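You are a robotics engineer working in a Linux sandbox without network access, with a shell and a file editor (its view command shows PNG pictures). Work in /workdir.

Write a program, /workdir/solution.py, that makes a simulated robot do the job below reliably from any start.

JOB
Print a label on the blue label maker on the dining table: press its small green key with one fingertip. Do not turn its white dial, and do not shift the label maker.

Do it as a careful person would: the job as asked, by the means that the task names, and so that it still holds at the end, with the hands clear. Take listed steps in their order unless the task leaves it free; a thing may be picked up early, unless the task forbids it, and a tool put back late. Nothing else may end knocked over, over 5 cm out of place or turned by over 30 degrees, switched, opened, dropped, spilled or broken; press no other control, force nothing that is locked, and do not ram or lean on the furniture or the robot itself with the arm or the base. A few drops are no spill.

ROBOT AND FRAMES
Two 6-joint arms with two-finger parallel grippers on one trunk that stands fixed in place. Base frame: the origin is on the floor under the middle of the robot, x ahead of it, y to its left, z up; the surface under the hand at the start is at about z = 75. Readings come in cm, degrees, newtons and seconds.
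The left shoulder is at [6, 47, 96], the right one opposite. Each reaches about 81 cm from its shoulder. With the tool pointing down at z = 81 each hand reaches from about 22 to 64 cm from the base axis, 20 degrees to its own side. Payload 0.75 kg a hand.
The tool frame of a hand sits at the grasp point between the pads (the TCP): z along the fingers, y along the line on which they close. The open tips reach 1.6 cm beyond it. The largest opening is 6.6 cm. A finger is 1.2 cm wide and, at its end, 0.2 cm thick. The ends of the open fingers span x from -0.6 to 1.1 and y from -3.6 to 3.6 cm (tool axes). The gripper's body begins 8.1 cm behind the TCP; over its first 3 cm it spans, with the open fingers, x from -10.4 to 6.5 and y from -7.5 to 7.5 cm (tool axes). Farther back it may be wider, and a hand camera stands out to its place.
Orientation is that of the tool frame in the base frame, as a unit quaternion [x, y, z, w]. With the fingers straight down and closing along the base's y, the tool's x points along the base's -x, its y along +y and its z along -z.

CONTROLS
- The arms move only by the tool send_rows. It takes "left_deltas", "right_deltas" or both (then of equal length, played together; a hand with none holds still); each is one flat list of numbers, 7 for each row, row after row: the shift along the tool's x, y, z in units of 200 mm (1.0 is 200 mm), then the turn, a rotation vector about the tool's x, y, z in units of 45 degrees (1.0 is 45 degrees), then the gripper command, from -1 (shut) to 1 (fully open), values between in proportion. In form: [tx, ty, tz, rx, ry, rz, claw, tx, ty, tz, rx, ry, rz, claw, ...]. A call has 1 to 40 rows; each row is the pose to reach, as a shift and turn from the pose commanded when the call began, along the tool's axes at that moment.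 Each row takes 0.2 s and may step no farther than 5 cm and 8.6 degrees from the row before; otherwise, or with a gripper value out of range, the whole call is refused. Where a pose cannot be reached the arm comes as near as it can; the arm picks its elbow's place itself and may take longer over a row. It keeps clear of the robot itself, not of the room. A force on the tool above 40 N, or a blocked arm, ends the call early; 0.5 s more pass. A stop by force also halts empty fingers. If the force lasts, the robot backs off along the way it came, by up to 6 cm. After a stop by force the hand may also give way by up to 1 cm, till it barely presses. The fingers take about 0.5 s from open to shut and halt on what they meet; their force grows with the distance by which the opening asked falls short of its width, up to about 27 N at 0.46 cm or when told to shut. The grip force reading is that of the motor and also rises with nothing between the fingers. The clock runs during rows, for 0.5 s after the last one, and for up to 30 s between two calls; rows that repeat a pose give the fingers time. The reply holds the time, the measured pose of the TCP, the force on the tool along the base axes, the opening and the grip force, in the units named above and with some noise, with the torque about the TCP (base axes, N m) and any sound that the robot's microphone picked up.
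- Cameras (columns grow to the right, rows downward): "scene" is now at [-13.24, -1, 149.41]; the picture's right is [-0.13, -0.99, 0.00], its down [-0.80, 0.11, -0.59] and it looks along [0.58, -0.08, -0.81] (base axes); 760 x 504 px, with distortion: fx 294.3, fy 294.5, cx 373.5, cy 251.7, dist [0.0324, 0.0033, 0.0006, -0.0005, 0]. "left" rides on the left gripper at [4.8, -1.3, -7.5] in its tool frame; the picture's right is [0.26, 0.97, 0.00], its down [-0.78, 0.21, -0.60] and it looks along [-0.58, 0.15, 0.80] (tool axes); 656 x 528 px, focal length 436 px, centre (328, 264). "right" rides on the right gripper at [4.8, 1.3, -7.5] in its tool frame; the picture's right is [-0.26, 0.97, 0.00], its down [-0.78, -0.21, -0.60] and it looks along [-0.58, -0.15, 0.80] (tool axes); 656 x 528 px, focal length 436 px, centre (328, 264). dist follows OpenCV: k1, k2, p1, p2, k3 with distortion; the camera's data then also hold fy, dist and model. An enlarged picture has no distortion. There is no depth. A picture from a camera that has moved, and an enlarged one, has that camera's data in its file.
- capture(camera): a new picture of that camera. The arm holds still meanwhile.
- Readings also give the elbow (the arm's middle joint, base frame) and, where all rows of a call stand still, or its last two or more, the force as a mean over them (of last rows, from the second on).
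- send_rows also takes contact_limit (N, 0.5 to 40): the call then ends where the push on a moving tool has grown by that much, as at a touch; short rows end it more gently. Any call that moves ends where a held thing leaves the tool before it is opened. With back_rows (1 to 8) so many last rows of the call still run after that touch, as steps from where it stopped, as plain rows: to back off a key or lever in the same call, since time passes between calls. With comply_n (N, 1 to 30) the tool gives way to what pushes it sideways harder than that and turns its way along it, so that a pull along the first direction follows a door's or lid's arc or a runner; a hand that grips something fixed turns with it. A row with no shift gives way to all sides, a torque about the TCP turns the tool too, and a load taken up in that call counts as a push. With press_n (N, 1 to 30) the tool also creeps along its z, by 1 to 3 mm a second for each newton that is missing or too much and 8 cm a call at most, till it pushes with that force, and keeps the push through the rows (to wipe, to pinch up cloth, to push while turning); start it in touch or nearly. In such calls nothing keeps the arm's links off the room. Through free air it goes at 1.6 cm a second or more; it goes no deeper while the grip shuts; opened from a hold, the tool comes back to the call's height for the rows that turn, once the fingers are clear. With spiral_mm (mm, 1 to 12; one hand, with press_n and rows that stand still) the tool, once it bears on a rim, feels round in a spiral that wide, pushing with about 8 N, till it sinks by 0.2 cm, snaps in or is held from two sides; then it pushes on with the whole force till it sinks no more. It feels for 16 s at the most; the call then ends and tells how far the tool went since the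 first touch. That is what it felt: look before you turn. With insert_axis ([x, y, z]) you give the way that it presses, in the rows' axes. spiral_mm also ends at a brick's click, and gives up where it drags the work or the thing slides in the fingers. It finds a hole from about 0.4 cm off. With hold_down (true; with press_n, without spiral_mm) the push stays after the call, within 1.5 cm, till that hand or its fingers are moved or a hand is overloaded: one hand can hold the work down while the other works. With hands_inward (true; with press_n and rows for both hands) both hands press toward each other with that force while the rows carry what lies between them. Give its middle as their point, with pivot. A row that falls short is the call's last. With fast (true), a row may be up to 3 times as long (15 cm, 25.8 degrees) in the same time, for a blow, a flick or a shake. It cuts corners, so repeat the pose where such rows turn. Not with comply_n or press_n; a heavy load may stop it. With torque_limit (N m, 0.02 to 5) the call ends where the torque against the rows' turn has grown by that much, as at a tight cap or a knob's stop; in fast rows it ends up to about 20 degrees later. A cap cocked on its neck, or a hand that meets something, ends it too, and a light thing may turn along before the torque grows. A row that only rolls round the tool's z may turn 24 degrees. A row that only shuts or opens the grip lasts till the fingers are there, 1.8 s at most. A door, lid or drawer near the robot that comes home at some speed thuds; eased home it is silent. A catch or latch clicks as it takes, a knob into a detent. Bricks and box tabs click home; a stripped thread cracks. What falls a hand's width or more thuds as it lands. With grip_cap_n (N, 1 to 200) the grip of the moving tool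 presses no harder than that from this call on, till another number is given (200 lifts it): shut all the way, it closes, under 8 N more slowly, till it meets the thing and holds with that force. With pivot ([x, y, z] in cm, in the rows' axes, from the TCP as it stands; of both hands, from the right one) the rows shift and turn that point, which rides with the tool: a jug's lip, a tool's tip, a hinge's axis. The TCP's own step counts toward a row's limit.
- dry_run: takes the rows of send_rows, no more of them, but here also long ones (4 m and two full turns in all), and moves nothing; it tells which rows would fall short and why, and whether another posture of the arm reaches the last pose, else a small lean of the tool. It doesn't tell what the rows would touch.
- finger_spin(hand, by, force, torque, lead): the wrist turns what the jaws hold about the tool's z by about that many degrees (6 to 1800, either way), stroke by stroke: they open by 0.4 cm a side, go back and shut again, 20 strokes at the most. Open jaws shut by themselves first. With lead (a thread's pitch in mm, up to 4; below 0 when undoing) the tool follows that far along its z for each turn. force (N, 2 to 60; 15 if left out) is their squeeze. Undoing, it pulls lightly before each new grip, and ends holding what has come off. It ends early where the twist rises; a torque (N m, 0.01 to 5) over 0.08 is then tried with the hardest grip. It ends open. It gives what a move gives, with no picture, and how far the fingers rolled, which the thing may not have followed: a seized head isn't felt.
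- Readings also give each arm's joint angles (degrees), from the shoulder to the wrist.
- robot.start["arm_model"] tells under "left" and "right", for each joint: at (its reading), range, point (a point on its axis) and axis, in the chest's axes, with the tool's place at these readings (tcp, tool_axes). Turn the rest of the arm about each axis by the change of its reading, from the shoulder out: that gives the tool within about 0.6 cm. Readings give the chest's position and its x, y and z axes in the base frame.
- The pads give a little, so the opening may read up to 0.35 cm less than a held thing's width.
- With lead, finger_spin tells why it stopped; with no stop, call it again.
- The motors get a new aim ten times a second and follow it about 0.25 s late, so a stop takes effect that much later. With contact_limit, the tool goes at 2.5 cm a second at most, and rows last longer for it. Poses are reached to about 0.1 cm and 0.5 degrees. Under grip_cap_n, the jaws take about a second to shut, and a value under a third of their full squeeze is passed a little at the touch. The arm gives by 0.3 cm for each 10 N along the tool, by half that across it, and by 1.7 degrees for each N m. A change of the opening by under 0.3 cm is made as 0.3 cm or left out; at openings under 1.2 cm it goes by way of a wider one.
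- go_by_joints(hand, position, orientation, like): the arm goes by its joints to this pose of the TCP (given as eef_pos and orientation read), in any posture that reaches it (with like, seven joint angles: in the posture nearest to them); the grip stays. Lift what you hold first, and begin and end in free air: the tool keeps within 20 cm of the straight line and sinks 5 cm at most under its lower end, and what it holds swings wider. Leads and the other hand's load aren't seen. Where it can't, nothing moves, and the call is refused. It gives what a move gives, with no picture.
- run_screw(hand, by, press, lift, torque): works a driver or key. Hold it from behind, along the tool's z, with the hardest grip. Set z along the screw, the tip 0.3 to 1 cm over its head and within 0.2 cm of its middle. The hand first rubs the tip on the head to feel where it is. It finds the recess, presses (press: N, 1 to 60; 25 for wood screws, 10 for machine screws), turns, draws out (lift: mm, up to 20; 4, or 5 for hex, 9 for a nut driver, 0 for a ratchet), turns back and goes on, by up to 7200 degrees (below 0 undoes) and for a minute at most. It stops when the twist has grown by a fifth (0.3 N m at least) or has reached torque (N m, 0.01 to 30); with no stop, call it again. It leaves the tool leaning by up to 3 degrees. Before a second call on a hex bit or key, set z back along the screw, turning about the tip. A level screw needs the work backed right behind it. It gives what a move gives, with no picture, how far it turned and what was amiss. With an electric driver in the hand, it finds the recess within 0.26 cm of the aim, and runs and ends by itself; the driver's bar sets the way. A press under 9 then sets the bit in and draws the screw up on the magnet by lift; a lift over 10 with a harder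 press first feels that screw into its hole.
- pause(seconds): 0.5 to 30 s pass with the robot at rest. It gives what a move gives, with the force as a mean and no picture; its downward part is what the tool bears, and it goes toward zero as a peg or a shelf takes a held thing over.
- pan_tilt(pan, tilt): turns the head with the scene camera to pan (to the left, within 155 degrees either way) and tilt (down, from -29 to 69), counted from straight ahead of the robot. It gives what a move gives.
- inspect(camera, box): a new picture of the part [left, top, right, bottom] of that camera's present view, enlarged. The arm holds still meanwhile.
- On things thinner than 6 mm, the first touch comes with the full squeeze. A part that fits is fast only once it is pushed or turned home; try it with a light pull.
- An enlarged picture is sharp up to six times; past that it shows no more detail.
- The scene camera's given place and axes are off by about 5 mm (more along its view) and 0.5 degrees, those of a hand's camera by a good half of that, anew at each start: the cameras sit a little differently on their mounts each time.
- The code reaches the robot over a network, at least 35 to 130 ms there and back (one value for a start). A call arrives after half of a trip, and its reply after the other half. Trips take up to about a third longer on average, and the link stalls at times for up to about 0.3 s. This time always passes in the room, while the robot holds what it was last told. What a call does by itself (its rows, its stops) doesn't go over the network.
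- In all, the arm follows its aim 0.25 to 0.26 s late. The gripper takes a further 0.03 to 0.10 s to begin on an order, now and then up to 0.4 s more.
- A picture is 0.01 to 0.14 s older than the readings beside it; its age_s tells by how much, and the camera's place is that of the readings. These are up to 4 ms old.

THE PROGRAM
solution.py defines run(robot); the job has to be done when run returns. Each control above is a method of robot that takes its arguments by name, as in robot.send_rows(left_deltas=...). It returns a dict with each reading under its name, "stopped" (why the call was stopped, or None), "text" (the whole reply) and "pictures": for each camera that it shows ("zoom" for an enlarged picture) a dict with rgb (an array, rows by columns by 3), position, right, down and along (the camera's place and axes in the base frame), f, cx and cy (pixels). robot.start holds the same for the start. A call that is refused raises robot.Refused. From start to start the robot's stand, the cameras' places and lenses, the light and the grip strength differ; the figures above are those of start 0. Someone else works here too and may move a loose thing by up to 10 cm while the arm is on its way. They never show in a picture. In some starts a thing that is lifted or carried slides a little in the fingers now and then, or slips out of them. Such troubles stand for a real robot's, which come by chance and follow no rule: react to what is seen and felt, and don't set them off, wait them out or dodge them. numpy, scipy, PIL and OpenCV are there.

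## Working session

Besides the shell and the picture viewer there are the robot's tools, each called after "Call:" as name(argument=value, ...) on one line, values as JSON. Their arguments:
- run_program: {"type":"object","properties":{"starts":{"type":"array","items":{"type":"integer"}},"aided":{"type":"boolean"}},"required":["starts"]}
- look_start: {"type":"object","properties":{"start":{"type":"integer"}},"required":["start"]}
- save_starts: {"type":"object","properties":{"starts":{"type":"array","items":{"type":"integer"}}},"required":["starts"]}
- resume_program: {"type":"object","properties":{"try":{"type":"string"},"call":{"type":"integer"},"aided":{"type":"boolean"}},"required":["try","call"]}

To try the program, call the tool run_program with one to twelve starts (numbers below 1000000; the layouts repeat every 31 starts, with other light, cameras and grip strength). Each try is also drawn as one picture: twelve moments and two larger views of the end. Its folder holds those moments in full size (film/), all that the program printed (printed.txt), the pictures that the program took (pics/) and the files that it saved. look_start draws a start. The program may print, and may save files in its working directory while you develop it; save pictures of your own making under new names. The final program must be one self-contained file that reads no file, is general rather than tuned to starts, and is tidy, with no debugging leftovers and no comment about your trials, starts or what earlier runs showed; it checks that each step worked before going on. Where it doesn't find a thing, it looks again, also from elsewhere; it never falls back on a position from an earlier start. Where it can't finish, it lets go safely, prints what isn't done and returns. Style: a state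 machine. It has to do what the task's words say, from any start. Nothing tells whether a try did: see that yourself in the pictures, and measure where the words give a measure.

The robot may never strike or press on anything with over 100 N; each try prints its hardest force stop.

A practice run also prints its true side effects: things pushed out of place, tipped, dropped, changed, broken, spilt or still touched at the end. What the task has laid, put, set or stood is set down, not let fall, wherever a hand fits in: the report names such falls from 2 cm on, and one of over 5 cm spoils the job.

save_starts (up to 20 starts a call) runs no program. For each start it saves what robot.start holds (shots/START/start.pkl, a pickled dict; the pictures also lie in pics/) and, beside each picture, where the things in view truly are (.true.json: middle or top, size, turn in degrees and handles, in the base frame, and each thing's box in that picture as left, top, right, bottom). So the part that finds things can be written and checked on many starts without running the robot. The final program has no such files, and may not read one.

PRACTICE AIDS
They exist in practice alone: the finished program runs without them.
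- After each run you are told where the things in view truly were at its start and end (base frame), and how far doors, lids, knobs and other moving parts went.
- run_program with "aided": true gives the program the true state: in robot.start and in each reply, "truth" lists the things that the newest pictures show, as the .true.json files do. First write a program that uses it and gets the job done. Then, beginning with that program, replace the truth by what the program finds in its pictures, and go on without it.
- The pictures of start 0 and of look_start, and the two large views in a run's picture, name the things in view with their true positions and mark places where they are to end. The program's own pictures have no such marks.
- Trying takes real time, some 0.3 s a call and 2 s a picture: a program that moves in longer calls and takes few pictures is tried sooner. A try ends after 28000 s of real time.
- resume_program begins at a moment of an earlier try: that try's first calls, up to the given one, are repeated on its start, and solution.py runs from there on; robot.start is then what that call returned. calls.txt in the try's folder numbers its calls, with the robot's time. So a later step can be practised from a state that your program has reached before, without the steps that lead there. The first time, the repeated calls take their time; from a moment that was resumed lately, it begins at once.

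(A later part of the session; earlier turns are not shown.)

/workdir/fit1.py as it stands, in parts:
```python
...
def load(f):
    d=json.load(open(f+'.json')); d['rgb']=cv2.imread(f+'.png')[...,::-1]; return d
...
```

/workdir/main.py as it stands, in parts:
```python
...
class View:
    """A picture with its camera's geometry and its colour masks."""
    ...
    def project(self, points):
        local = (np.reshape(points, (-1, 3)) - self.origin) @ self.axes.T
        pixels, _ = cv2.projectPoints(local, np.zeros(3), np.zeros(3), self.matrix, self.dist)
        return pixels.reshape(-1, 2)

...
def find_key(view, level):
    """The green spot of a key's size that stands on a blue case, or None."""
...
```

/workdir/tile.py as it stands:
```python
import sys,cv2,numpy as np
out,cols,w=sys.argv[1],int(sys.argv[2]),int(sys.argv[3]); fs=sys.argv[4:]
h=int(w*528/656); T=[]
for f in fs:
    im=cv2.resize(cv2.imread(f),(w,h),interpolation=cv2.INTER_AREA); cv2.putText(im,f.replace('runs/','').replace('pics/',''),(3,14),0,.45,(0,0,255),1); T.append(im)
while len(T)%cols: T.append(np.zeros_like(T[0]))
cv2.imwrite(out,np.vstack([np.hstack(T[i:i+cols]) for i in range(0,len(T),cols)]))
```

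Call:
run_program(starts=[100,101,102,103,104,105,106,107,108,109,110,111])

```text
start 100: the program ran to its end; ended at 29 s after 27 calls; force stops 0; side effects: none; picture: runs/012_start100/film.png
truly, at the start (base frame, cm): label maker print button middle [56.5, 4.5, 79.4], slid to -0.0 (shut 0.0, open 0.3); label word dial middle [61.5, 10.0, 80.3], turned to 0.0 degrees (shut 0.0, open 120.0); badge blank middle [60.0, -25.5, 75.4], turned -90.0 degrees; label maker middle [58.0, 8.0, 77.0], turned -90.0 degrees; badge press lever middle [73.9, -12.0, 95.2], turned to -0.0 degrees (shut 0.0, open 78.0); rubber stamp middle [60.0, -36.0, 78.1], turned -90.0 degrees; badge blank middle [67.2, -25.5, 75.4], turned -90.0 degrees; badge press middle [71.0, -12.0, 79.1], turned -90.0 degrees; ink pad middle [60.0, -44.0, 75.7], turned 0.0 degrees; badge blank middle [74.4, -25.5, 75.4], turned -90.0 degrees
truly, at the end (base frame, cm): label maker print button middle [56.6, 4.4, 79.4], slid to -0.0 (shut 0.0, open 0.3); label word dial middle [61.5, 9.9, 80.3], turned to 0.0 degrees (shut 0.0, open 120.0); badge blank middle [60.0, -25.5, 75.4], turned -90.0 degrees; rubber stamp middle [60.0, -36.0, 78.1], turned -90.0 degrees; label maker middle [58.1, 7.9, 77.0], turned -90.0 degrees; ink pad middle [60.0, -44.0, 75.7], turned 0.0 degrees
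truly, parts that move: label maker print button slides from 0 (shut) to 3 (open) mm: -0 at the start, -0 to 2.1 on the way, -0 at the end; label word dial turns from 0 (shut) to 120 (open) degrees: 0 at the start, 0 to 0 on the way, 0 at the end; badge press lever turns from 0 (shut) to 78 (open) degrees: -0 at the start, -0 to -0 on the way, -0 at the end; crank lantern switch turns from 0 (shut) to 44 (open) degrees: -0 at the start, -0 to -0 on the way, -0 at the end
Key at [56.7  4.8 79.4]; the left fingertip is 1.2 cm over it and 0.1 cm to the side.
Pressed; the key clicked, force reading 7.7 N.
A label of 15 cm2 has come out.
Done: the label is printed.

start 101: the program ran to its end; ended at 28 s after 28 calls; force stops 0; side effects: none; picture: runs/012_start101/film.png
truly, at the start (base frame, cm): label maker print button middle [51.5, 4.5, 79.4], slid to -0.0 (shut 0.0, open 0.3); label word dial middle [56.5, 10.0, 80.3], turned to 0.0 degrees (shut 0.0, open 120.0); badge press lever middle [68.9, -12.0, 95.2], turned to -0.0 degrees (shut 0.0, open 78.0); badge blank middle [55.0, -25.5, 75.4], turned -90.0 degrees; label maker middle [53.0, 8.0, 77.0], turned -90.0 degrees; badge press middle [66.0, -12.0, 79.1], turned -90.0 degrees; badge blank middle [62.2, -25.5, 75.4], turned -90.0 degrees; rubber stamp middle [55.0, -36.0, 78.1], turned -90.0 degrees; badge blank middle [69.4, -25.5, 75.4], turned -90.0 degrees; ink pad middle [55.0, -44.0, 75.7], turned 0.0 degrees
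truly, at the end (base frame, cm): label maker print button middle [51.5, 4.5, 79.4], slid to -0.0 (shut 0.0, open 0.3); label word dial middle [56.5, 10.0, 80.3], turned to 0.0 degrees (shut 0.0, open 120.0); badge blank middle [55.0, -25.5, 75.4], turned -90.0 degrees; rubber stamp middle [55.0, -36.0, 78.1], turned -90.0 degrees; label maker middle [53.0, 8.0, 77.0], turned -90.0 degrees; ink pad middle [55.0, -44.0, 75.7], turned 0.0 degrees; badge blank middle [62.2, -25.5, 75.4], turned -90.0 degrees; badge press lever middle [68.9, -12.0, 95.2], turned to -0.0 degrees (shut 0.0, open 78.0)
truly, parts that move: label maker print button slides from 0 (shut) to 3 (open) mm: -0 at the start, -0 to 3 on the way, -0 at the end; label word dial turns from 0 (shut) to 120 (open) degrees: 0 at the start, 0 to 0 on the way, 0 at the end; badge press lever turns from 0 (shut) to 78 (open) degrees: -0 at the start, -0 to -0 on the way, -0 at the end; crank lantern switch turns from 0 (shut) to 44 (open) degrees: -0 at the start, -0 to -0 on the way, -0 at the end
Key at [51.7  5.1 79.6]; the left fingertip is 1.0 cm over it and 0.1 cm to the side.
Pressed; the key clicked, force reading 7.5 N.
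A label of 14 cm2 has come out.
Done: the label is printed.

start 102: the program ran to its end; ended at 28 s after 25 calls; force stops 0; side effects: none; picture: runs/012_start102/film.png
truly, at the start (base frame, cm): label maker print button middle [56.5, 9.5, 79.4], slid to -0.0 (shut 0.0, open 0.3); label word dial middle [61.5, 15.0, 80.3], turned to 0.0 degrees (shut 0.0, open 120.0); label maker middle [58.0, 13.0, 77.0], turned -90.0 degrees; badge press lever middle [73.9, -7.0, 95.2], turned to -0.0 degrees (shut 0.0, open 78.0); badge blank middle [60.0, -20.5, 75.4], turned -90.0 degrees
truly, at the end (base frame, cm): label maker print button middle [56.5, 9.5, 79.4], slid to -0.0 (shut 0.0, open 0.3); label word dial middle [61.5, 15.0, 80.3], turned to 0.0 degrees (shut 0.0, open 120.0); label maker middle [58.0, 13.0, 77.0], turned -90.0 degrees
truly, parts that move: label maker print button slides from 0 (shut) to 3 (open) mm: -0 at the start, -0 to 3 on the way, -0 at the end; label word dial turns from 0 (shut) to 120 (open) degrees: 0 at the start, 0 to 0 on the way, 0 at the end; badge press lever turns from 0 (shut) to 78 (open) degrees: -0 at the start, -0 to -0 on the way, -0 at the end; crank lantern switch turns from 0 (shut) to 44 (open) degrees: -0 at the start, -0 to -0 on the way, -0 at the end
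Key at [56.5  9.7 79.7]; the left fingertip is 1.0 cm over it and 0.2 cm to the side.
Pressed; the key clicked, force reading 7.2 N.
A label of 15 cm2 has come out.
Done: the label is printed.

start 103: the program ran to its end; ended at 26 s after 23 calls; force stops 0; side effects: none; picture: runs/012_start103/film.png
truly, at the start (base frame, cm): label maker print button middle [51.5, -0.5, 79.4], slid to -0.0 (shut 0.0, open 0.3); label word dial middle [56.5, 5.0, 80.3], turned to 0.0 degrees (shut 0.0, open 120.0); badge blank middle [55.0, -30.5, 75.4], turned -90.0 degrees; badge press lever middle [68.9, -17.0, 95.2], turned to -0.0 degrees (shut 0.0, open 78.0); label maker middle [53.0, 3.0, 77.0], turned -90.0 degrees; badge blank middle [62.2, -30.5, 75.4], turned -90.0 degrees; badge press middle [66.0, -17.0, 79.1], turned -90.0 degrees; rubber stamp middle [55.0, -41.0, 78.1], turned -90.0 degrees; badge blank middle [69.4, -30.5, 75.4], turned -90.0 degrees; ink pad middle [55.0, -49.0, 75.7], turned 0.0 degrees; paper offcut middle [77.0, -32.5, 75.4], turned 0.0 degrees; greeting card middle [69.0, -45.0, 75.0], turned -90.0 degrees; rechargeable battery middle [57.0, -56.0, 75.7], turned 90.0 degrees
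truly, at the end (base frame, cm): label maker print button middle [51.5, -0.5, 79.4], slid to -0.0 (shut 0.0, open 0.3); label word dial middle [56.5, 5.0, 80.3], turned to 0.0 degrees (shut 0.0, open 120.0); badge blank middle [55.0, -30.5, 75.4], turned -90.0 degrees; rubber stamp middle [55.0, -41.0, 78.1], turned -90.0 degrees; badge press lever middle [68.9, -17.0, 95.2], turned to -0.0 degrees (shut 0.0, open 78.0); badge blank middle [62.2, -30.5, 75.4], turned -90.0 degrees; ink pad middle [55.0, -49.0, 75.7], turned 0.0 degrees; label maker middle [53.0, 3.0, 77.0], turned -90.0 degrees; badge press middle [66.0, -17.0, 79.1], turned -90.0 degrees; rechargeable battery middle [57.0, -56.0, 75.7], turned 90.0 degrees
truly, parts that move: label maker print button slides from 0 (shut) to 3 (open) mm: -0 at the start, -0 to 2.3 on the way, -0 at the end; label word dial turns from 0 (shut) to 120 (open) degrees: 0 at the start, 0 to 0 on the way, 0 at the end; badge press lever turns from 0 (shut) to 78 (open) degrees: -0 at the start, -0 to -0 on the way, -0 at the end; crank lantern switch turns from 0 (shut) to 44 (open) degrees: -0 at the start, -0 to -0 on the way, -0 at the end
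Key at [51.4 -0.5 79.7]; the left fingertip is 1.1 cm over it and 0.2 cm to the side.
Pressed; the key clicked, force reading 6.0 N.
A label of 15 cm2 has come out.
Done: the label is printed.

start 104: the program ran to its end; ended at 28 s after 27 calls; force stops 0; side effects: none; picture: runs/012_start104/film.png
truly, at the start (base frame, cm): label maker print button middle [56.5, 4.5, 79.4], slid to -0.0 (shut 0.0, open 0.3); label word dial middle [61.5, 10.0, 80.3], turned to 0.0 degrees (shut 0.0, open 120.0); label maker middle [58.0, 8.0, 77.0], turned -90.0 degrees; badge blank middle [60.0, -25.5, 75.4], turned -90.0 degrees; badge press lever middle [73.9, -12.0, 95.2], turned to -0.0 degrees (shut 0.0, open 78.0); rubber stamp middle [60.0, -36.0, 78.1], turned -90.0 degrees
truly, at the end (base frame, cm): label maker print button middle [56.5, 4.5, 79.4], slid to -0.0 (shut 0.0, open 0.3); label word dial middle [61.5, 10.0, 80.3], turned to 0.0 degrees (shut 0.0, open 120.0); label maker middle [58.0, 8.0, 77.0], turned -90.0 degrees; badge blank middle [60.0, -25.5, 75.4], turned -90.0 degrees
truly, parts that move: label maker print button slides from 0 (shut) to 3 (open) mm: -0 at the start, -0 to 3 on the way, -0 at the end; label word dial turns from 0 (shut) to 120 (open) degrees: 0 at the start, 0 to 0 on the way, 0 at the end; badge press lever turns from 0 (shut) to 78 (open) degrees: -0 at the start, -0 to -0 on the way, -0 at the end; crank lantern switch turns from 0 (shut) to 44 (open) degrees: -0 at the start, -0 to -0 on the way, -0 at the end
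Key at [56.6  4.5 79.7]; the left fingertip is 1.1 cm over it and 0.1 cm to the side.
Pressed; the key clicked, force reading 7.7 N.
A label of 15 cm2 has come out.
Done: the label is printed.

start 105: the program ran to its end; ended at 26 s after 25 calls; force stops 0; side effects: none; picture: runs/012_start105/film.png
truly, at the start (base frame, cm): label maker print button middle [51.5, 4.5, 79.4], slid to -0.0 (shut 0.0, open 0.3); label word dial middle [56.5, 10.0, 80.3], turned to 0.0 degrees (shut 0.0, open 120.0); label maker middle [53.0, 8.0, 77.0], turned -90.0 degrees; badge press lever middle [68.9, -12.0, 95.2], turned to -0.0 degrees (shut 0.0, open 78.0); badge blank middle [55.0, -25.5, 75.4], turned -90.0 degrees; badge press middle [66.0, -12.0, 79.1], turned -90.0 degrees; badge blank middle [62.2, -25.5, 75.4], turned -90.0 degrees; rubber stamp middle [55.0, -36.0, 78.1], turned -90.0 degrees
truly, at the end (base frame, cm): label maker print button middle [51.5, 4.5, 79.4], slid to -0.0 (shut 0.0, open 0.3); label word dial middle [56.5, 10.0, 80.3], turned to 0.0 degrees (shut 0.0, open 120.0); label maker middle [53.0, 8.0, 77.0], turned -90.0 degrees; badge blank middle [55.0, -25.5, 75.4], turned -90.0 degrees
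truly, parts that move: label maker print button slides from 0 (shut) to 3 (open) mm: -0 at the start, -0 to 3 on the way, -0 at the end; label word dial turns from 0 (shut) to 120 (open) degrees: 0 at the start, 0 to 0 on the way, 0 at the end; badge press lever turns from 0 (shut) to 78 (open) degrees: -0 at the start, -0 to -0 on the way, -0 at the end; crank lantern switch turns from 0 (shut) to 44 (open) degrees: -0 at the start, -0 to -0 on the way, -0 at the end
Key at [51.5  3.9 79.8]; the left fingertip is 0.9 cm over it and 0.1 cm to the side.
Pressed; the key clicked, force reading 6.6 N.
A label of 14 cm2 has come out.
Done: the label is printed.

start 106: the program ran to its end; ended at 27 s after 26 calls; force stops 0; side effects: none; picture: runs/012_start106/film.png
truly, at the start (base frame, cm): label maker print button middle [56.5, 9.5, 79.4], slid to -0.0 (shut 0.0, open 0.3); label word dial middle [61.5, 15.0, 80.3], turned to 0.0 degrees (shut 0.0, open 120.0); label maker middle [58.0, 13.0, 77.0], turned -90.0 degrees; badge blank middle [60.0, -20.5, 75.4], turned -90.0 degrees; badge press lever middle [73.9, -7.0, 95.2], turned to -0.0 degrees (shut 0.0, open 78.0); rubber stamp middle [60.0, -31.0, 78.1], turned -90.0 degrees; badge blank middle [67.2, -20.5, 75.4], turned -90.0 degrees; badge press middle [71.0, -7.0, 79.1], turned -90.0 degrees
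truly, at the end (base frame, cm): label maker print button middle [56.5, 9.5, 79.4], slid to -0.0 (shut 0.0, open 0.3); label word dial middle [61.5, 15.0, 80.3], turned to 0.0 degrees (shut 0.0, open 120.0); label maker middle [58.0, 13.0, 77.0], turned -90.0 degrees; badge blank middle [60.0, -20.5, 75.4], turned -90.0 degrees; rubber stamp middle [60.0, -31.0, 78.1], turned -90.0 degrees
truly, parts that move: label maker print button slides from 0 (shut) to 3 (open) mm: -0 at the start, -0 to 3 on the way, -0 at the end; label word dial turns from 0 (shut) to 120 (open) degrees: 0 at the start, 0 to 0 on the way, 0 at the end; badge press lever turns from 0 (shut) to 78 (open) degrees: -0 at the start, -0 to -0 on the way, -0 at the end; crank lantern switch turns from 0 (shut) to 44 (open) degrees: -0 at the start, -0 to -0 on the way, -0 at the end
Key at [56.4 10.1 79.6]; the left fingertip is 1.1 cm over it and 0.1 cm to the side.
Pressed; the key clicked, force reading 7.8 N.
A label of 15 cm2 has come out.
Done: the label is printed.

start 107: the program ran to its end; ended at 26 s after 26 calls; force stops 0; side effects: none; picture: runs/012_start107/film.png
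truly, at the start (base frame, cm): label maker print button middle [51.5, -0.5, 79.4], slid to -0.0 (shut 0.0, open 0.3); label word dial middle [56.5, 5.0, 80.3], turned to 0.0 degrees (shut 0.0, open 120.0); badge blank middle [55.0, -30.5, 75.4], turned -90.0 degrees; label maker middle [53.0, 3.0, 77.0], turned -90.0 degrees; badge press lever middle [68.9, -17.0, 95.2], turned to -0.0 degrees (shut 0.0, open 78.0); rubber stamp middle [55.0, -41.0, 78.1], turned -90.0 degrees; badge blank middle [62.2, -30.5, 75.4], turned -90.0 degrees; badge press middle [66.0, -17.0, 79.1], turned -90.0 degrees; ink pad middle [55.0, -49.0, 75.7], turned 0.0 degrees; badge blank middle [69.4, -30.5, 75.4], turned -90.0 degrees
truly, at the end (base frame, cm): label maker print button middle [51.5, -0.5, 79.4], slid to -0.0 (shut 0.0, open 0.3); label word dial middle [56.5, 5.0, 80.3], turned to 0.0 degrees (shut 0.0, open 120.0); badge blank middle [55.0, -30.5, 75.4], turned -90.0 degrees; label maker middle [53.0, 3.0, 77.0], turned -90.0 degrees; rubber stamp middle [55.0, -41.0, 78.1], turned -90.0 degrees; badge press lever middle [68.9, -17.0, 95.2], turned to -0.0 degrees (shut 0.0, open 78.0)
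truly, parts that move: label maker print button slides from 0 (shut) to 3 (open) mm: -0 at the start, -0 to 3 on the way, -0 at the end; label word dial turns from 0 (shut) to 120 (open) degrees: 0 at the start, 0 to 0 on the way, 0 at the end; badge press lever turns from 0 (shut) to 78 (open) degrees: -0 at the start, -0 to -0 on the way, -0 at the end
Key at [51.7 -0.6 79.9]; the right fingertip is 1.0 cm over it and 0.2 cm to the side.
Pressed; the key clicked, force reading 8.8 N.
A label of 16 cm2 has come out.
Done: the label is printed.

start 108: the program ran to its end; ended at 27 s after 25 calls; force stops 0; side effects: none; picture: runs/012_start108/film.png
truly, at the start (base frame, cm): label maker print button middle [56.5, 4.5, 79.4], slid to -0.0 (shut 0.0, open 0.3); label word dial middle [61.5, 10.0, 80.3], turned to 0.0 degrees (shut 0.0, open 120.0); label maker middle [58.0, 8.0, 77.0], turned -90.0 degrees; badge blank middle [60.0, -25.5, 75.4], turned -90.0 degrees; badge press lever middle [73.9, -12.0, 95.2], turned to -0.0 degrees (shut 0.0, open 78.0); rubber stamp middle [60.0, -36.0, 78.1], turned -90.0 degrees; badge blank middle [67.2, -25.5, 75.4], turned -90.0 degrees
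truly, at the end (base frame, cm): label maker print button middle [56.5, 4.4, 79.4], slid to -0.0 (shut 0.0, open 0.3); label word dial middle [61.5, 10.0, 80.3], turned to 0.0 degrees (shut 0.0, open 120.0); badge blank middle [60.0, -25.5, 75.4], turned -90.0 degrees; label maker middle [58.0, 7.9, 77.0], turned -90.0 degrees; rubber stamp middle [60.0, -36.0, 78.1], turned -90.0 degrees
truly, parts that move: label maker print button slides from 0 (shut) to 3 (open) mm: -0 at the start, -0 to 2.8 on the way, -0 at the end; label word dial turns from 0 (shut) to 120 (open) degrees: 0 at the start, 0 to 0 on the way, 0 at the end; badge press lever turns from 0 (shut) to 78 (open) degrees: -0 at the start, -0 to -0 on the way, -0 at the end; crank lantern switch turns from 0 (shut) to 44 (open) degrees: -0 at the start, -0 to -0 on the way, -0 at the end
Key at [56.8  5.3 79.3]; the left fingertip is 1.1 cm over it and 0.1 cm to the side.
Pressed; the key clicked, force reading 6.0 N.
A label of 15 cm2 has come out.
Done: the label is printed.

start 109: the program ran to its end; ended at 28 s after 26 calls; force stops 0; side effects: none; picture: runs/012_start109/film.png
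truly, at the start (base frame, cm): label maker print button middle [51.5, 4.5, 79.4], slid to -0.0 (shut 0.0, open 0.3); label word dial middle [56.5, 10.0, 80.3], turned to 0.0 degrees (shut 0.0, open 120.0); badge blank middle [55.0, -25.5, 75.4], turned -90.0 degrees; badge press lever middle [68.9, -12.0, 95.2], turned to -0.0 degrees (shut 0.0, open 78.0); label maker middle [53.0, 8.0, 77.0], turned -90.0 degrees; badge blank middle [62.2, -25.5, 75.4], turned -90.0 degrees; rubber stamp middle [55.0, -36.0, 78.1], turned -90.0 degrees; badge press middle [66.0, -12.0, 79.1], turned -90.0 degrees; badge blank middle [69.4, -25.5, 75.4], turned -90.0 degrees; ink pad middle [55.0, -44.0, 75.7], turned 0.0 degrees; greeting card middle [69.0, -40.0, 75.0], turned -90.0 degrees
truly, at the end (base frame, cm): label maker print button middle [51.4, 4.6, 79.4], slid to -0.0 (shut 0.0, open 0.3); label word dial middle [56.5, 10.1, 80.3], turned to 0.0 degrees (shut 0.0, open 120.0); badge blank middle [55.0, -25.5, 75.4], turned -90.0 degrees; rubber stamp middle [55.0, -36.0, 78.1], turned -90.0 degrees; label maker middle [52.9, 8.1, 77.0], turned -90.0 degrees; ink pad middle [55.0, -44.0, 75.7], turned 0.0 degrees; badge blank middle [62.2, -25.5, 75.4], turned -90.0 degrees; badge press lever middle [68.9, -12.0, 95.2], turned to -0.0 degrees (shut 0.0, open 78.0)
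truly, parts that move: label maker print button slides from 0 (shut) to 3 (open) mm: -0 at the start, -0 to 2.6 on the way, -0 at the end; label word dial turns from 0 (shut) to 120 (open) degrees: 0 at the start, 0 to 0 on the way, 0 at the end; badge press lever turns from 0 (shut) to 78 (open) degrees: -0 at the start, -0 to -0 on the way, -0 at the end; crank lantern switch turns from 0 (shut) to 44 (open) degrees: -0 at the start, -0 to -0 on the way, -0 at the end
Key at [51.5  4.2 80.1]; the left fingertip is 1.1 cm over it and 0.1 cm to the side.
Pressed; the key clicked, force reading 7.9 N.
A label of 15 cm2 has come out.
Done: the label is printed.

start 110: the program ran to its end; ended at 27 s after 26 calls; force stops 0; side effects: none; picture: runs/012_start110/film.png
truly, at the start (base frame, cm): label maker print button middle [56.5, 9.5, 79.4], slid to -0.0 (shut 0.0, open 0.3); label word dial middle [61.5, 15.0, 80.3], turned to 0.0 degrees (shut 0.0, open 120.0); label maker middle [58.0, 13.0, 77.0], turned -90.0 degrees; badge blank middle [60.0, -20.5, 75.4], turned -90.0 degrees
truly, at the end (base frame, cm): label maker print button middle [56.5, 9.5, 79.4], slid to -0.0 (shut 0.0, open 0.3); label word dial middle [61.5, 15.0, 80.3], turned to 0.0 degrees (shut 0.0, open 120.0); label maker middle [58.0, 13.0, 77.0], turned -90.0 degrees
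truly, parts that move: label maker print button slides from 0 (shut) to 3 (open) mm: -0 at the start, -0 to 3 on the way, -0 at the end; label word dial turns from 0 (shut) to 120 (open) degrees: 0 at the start, 0 to 0 on the way, 0 at the end; badge press lever turns from 0 (shut) to 78 (open) degrees: -0 at the start, -0 to -0 on the way, -0 at the end; crank lantern switch turns from 0 (shut) to 44 (open) degrees: -0 at the start, -0 to -0 on the way, -0 at the end
Key at [56.4  9.2 79.9]; the left fingertip is 1.1 cm over it and 0.2 cm to the side.
Pressed; the key clicked, force reading 8.8 N.
A label of 15 cm2 has come out.
Done: the label is printed.

start 111: the program ran to its end; ended at 26 s after 25 calls; force stops 0; side effects: none; picture: runs/012_start111/film.png
truly, at the start (base frame, cm): label maker print button middle [51.5, -0.5, 79.4], slid to -0.0 (shut 0.0, open 0.3); label word dial middle [56.5, 5.0, 80.3], turned to 0.0 degrees (shut 0.0, open 120.0); badge press lever middle [68.9, -17.0, 95.2], turned to -0.0 degrees (shut 0.0, open 78.0); badge blank middle [55.0, -30.5, 75.4], turned -90.0 degrees; label maker middle [53.0, 3.0, 77.0], turned -90.0 degrees; rubber stamp middle [55.0, -41.0, 78.1], turned -90.0 degrees; badge blank middle [62.2, -30.5, 75.4], turned -90.0 degrees; badge press middle [66.0, -17.0, 79.1], turned -90.0 degrees; badge blank middle [69.4, -30.5, 75.4], turned -90.0 degrees; ink pad middle [55.0, -49.0, 75.7], turned 0.0 degrees
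truly, at the end (base frame, cm): label maker print button middle [51.5, -0.5, 79.4], slid to -0.0 (shut 0.0, open 0.3); label word dial middle [56.5, 5.0, 80.3], turned to 0.0 degrees (shut 0.0, open 120.0); badge blank middle [55.0, -30.5, 75.4], turned -90.0 degrees; label maker middle [53.0, 3.0, 77.0], turned -90.0 degrees; rubber stamp middle [55.0, -41.0, 78.1], turned -90.0 degrees; badge press lever middle [68.9, -17.0, 95.2], turned to -0.0 degrees (shut 0.0, open 78.0)
truly, parts that move: label maker print button slides from 0 (shut) to 3 (open) mm: -0 at the start, -0 to 3 on the way, -0 at the end; label word dial turns from 0 (shut) to 120 (open) degrees: 0 at the start, 0 to 0 on the way, 0 at the end; badge press lever turns from 0 (shut) to 78 (open) degrees: -0 at the start, -0 to -0 on the way, -0 at the end; crank lantern switch turns from 0 (shut) to 44 (open) degrees: -0 at the start, -0 to -0 on the way, -0 at the end
Key at [51.6 -1.1 79.3]; the right fingertip is 1.1 cm over it and 0.2 cm to the side.
Pressed; the key clicked, force reading 7.2 N.
A label of 14 cm2 has come out.
Done: the label is printed.
```

```bash
cd /workdir && python3 tile.py t.png 4 400 $(for s in 100 101 102 103 104 105 106 107 108 109 110 111; do ls runs/012_start$s/pics/*.png | tail -1; done)
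```

```text
(no output)
```

View /workdir/t.png

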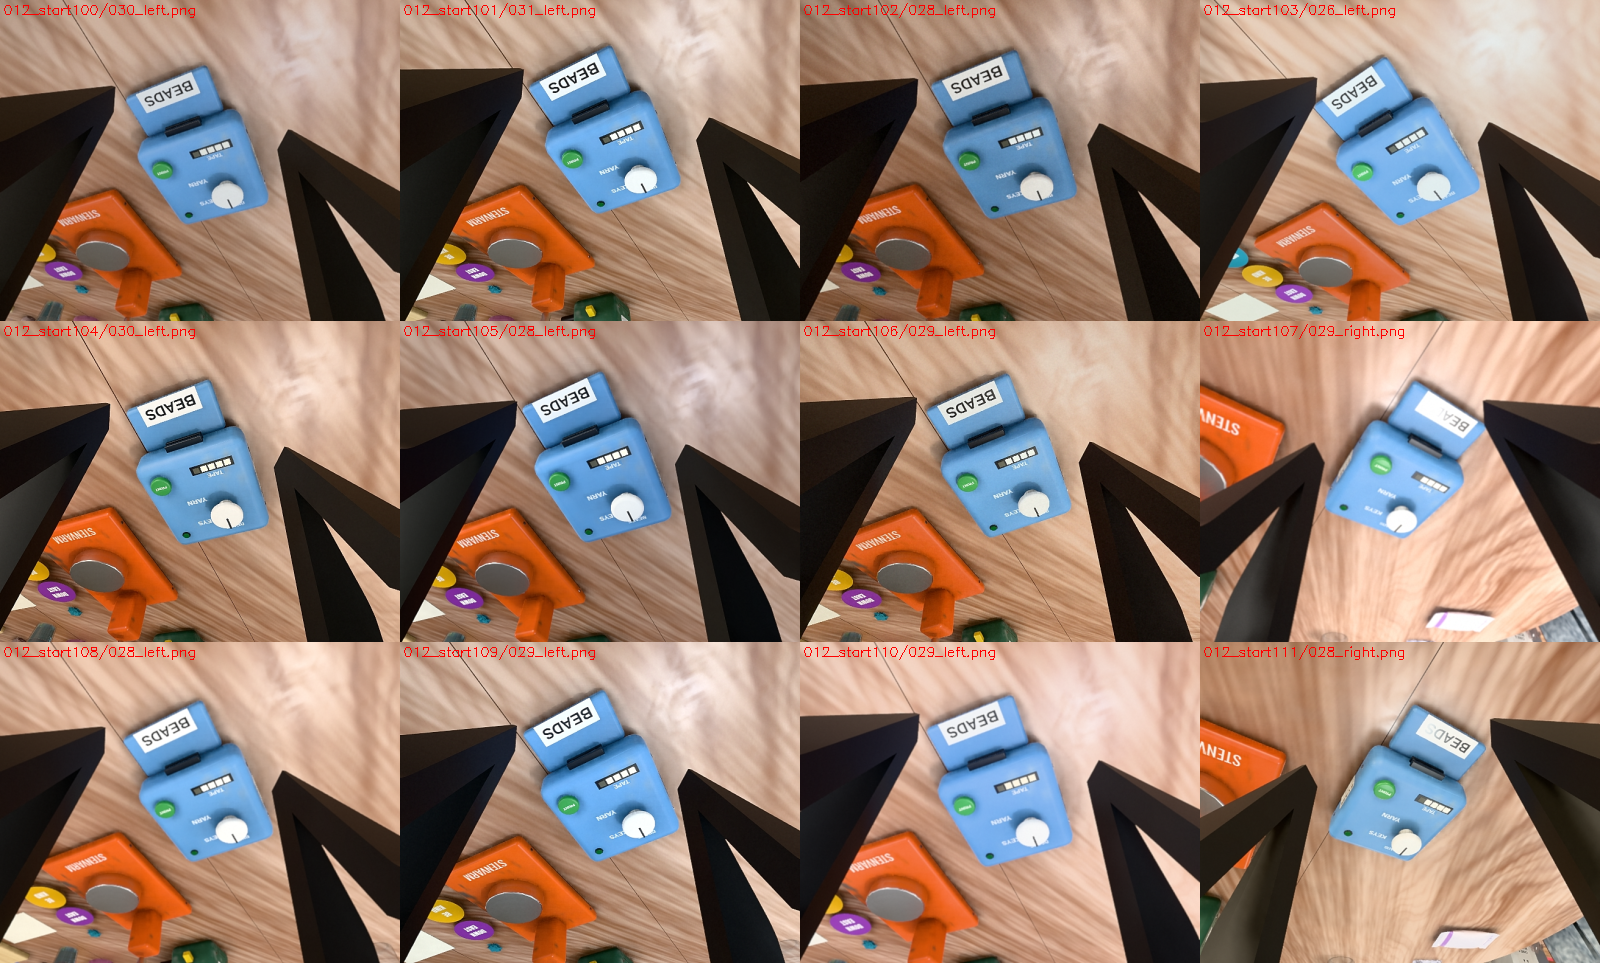

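View /workdir/runs/012_start100/film.png

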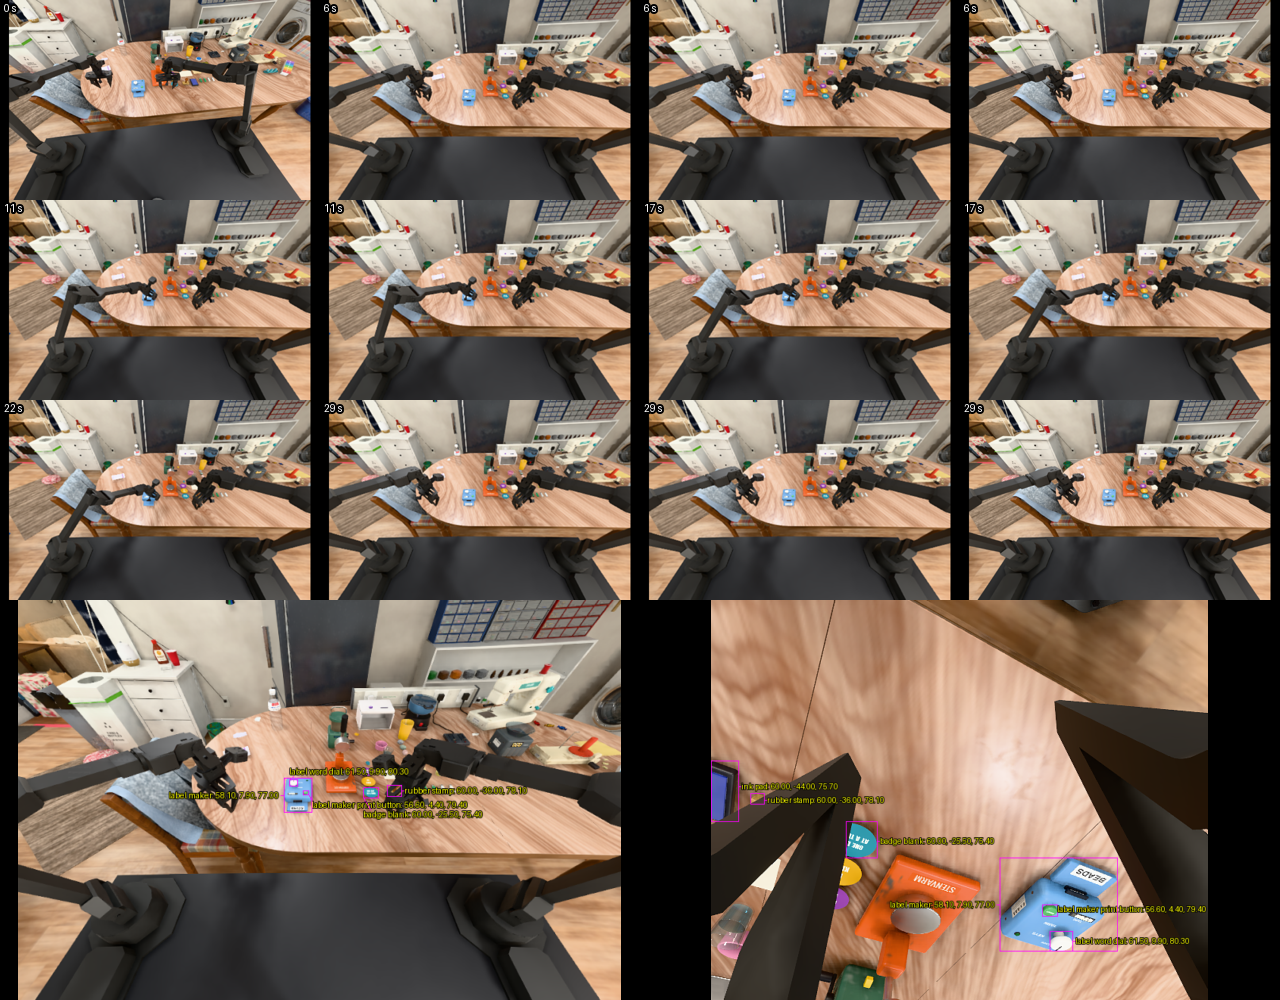

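```bash
cd /workdir && cat > why2.py <<'E'
import json,sys,numpy as np,cv2
from PIL import Image
import main as S
f=sys.argv[1]; k=np.array(eval(sys.argv[2]))
p=json.load(open(f[:-4]+'.json')); p['rgb']=np.array(Image.open(f).convert('RGB'))
v=S.View(p); u=v.project(k)[0].round().astype(int); print(u,S.find_key(v,79.4))
h=7
for r in range(u[1]-h,u[1]+h+1): print(''.join('G' if v.green[r,c] else 'b' if v.blue[r,c] else '.' for c in range(u[0]-h,u[0]+h+1)))
E
python3 why2.py runs/012_start100/pics/000_scene.png "[56.5,4.5,79.4]"; grep -l pan_tilt runs/012_*/calls.txt
```

```text
[333 216] None
bbbbbbbbbbbbbbb
bbbbbbbbbbbbbbb
bbbbbbbbbbbbbbb
bbbbbbbbbbbbbbb
bbbbbbbbbbbbbbb
bbbbbbbbbbbbbbb
bbbbbbbbbbbbbbb
bbbbbbbbbbbbbbb
bbbbbbb.GGGbbbb
bbbbbbbGGGG.bbb
bbbbbbbGGGG.bbb
bbbbbbb.GGGbbbb
bbbbbbbbbbbbbbb
bbbbbbbbbbbbbbb
bbbbbbbbbbbbbbb
runs/012_start100/calls.txt
```

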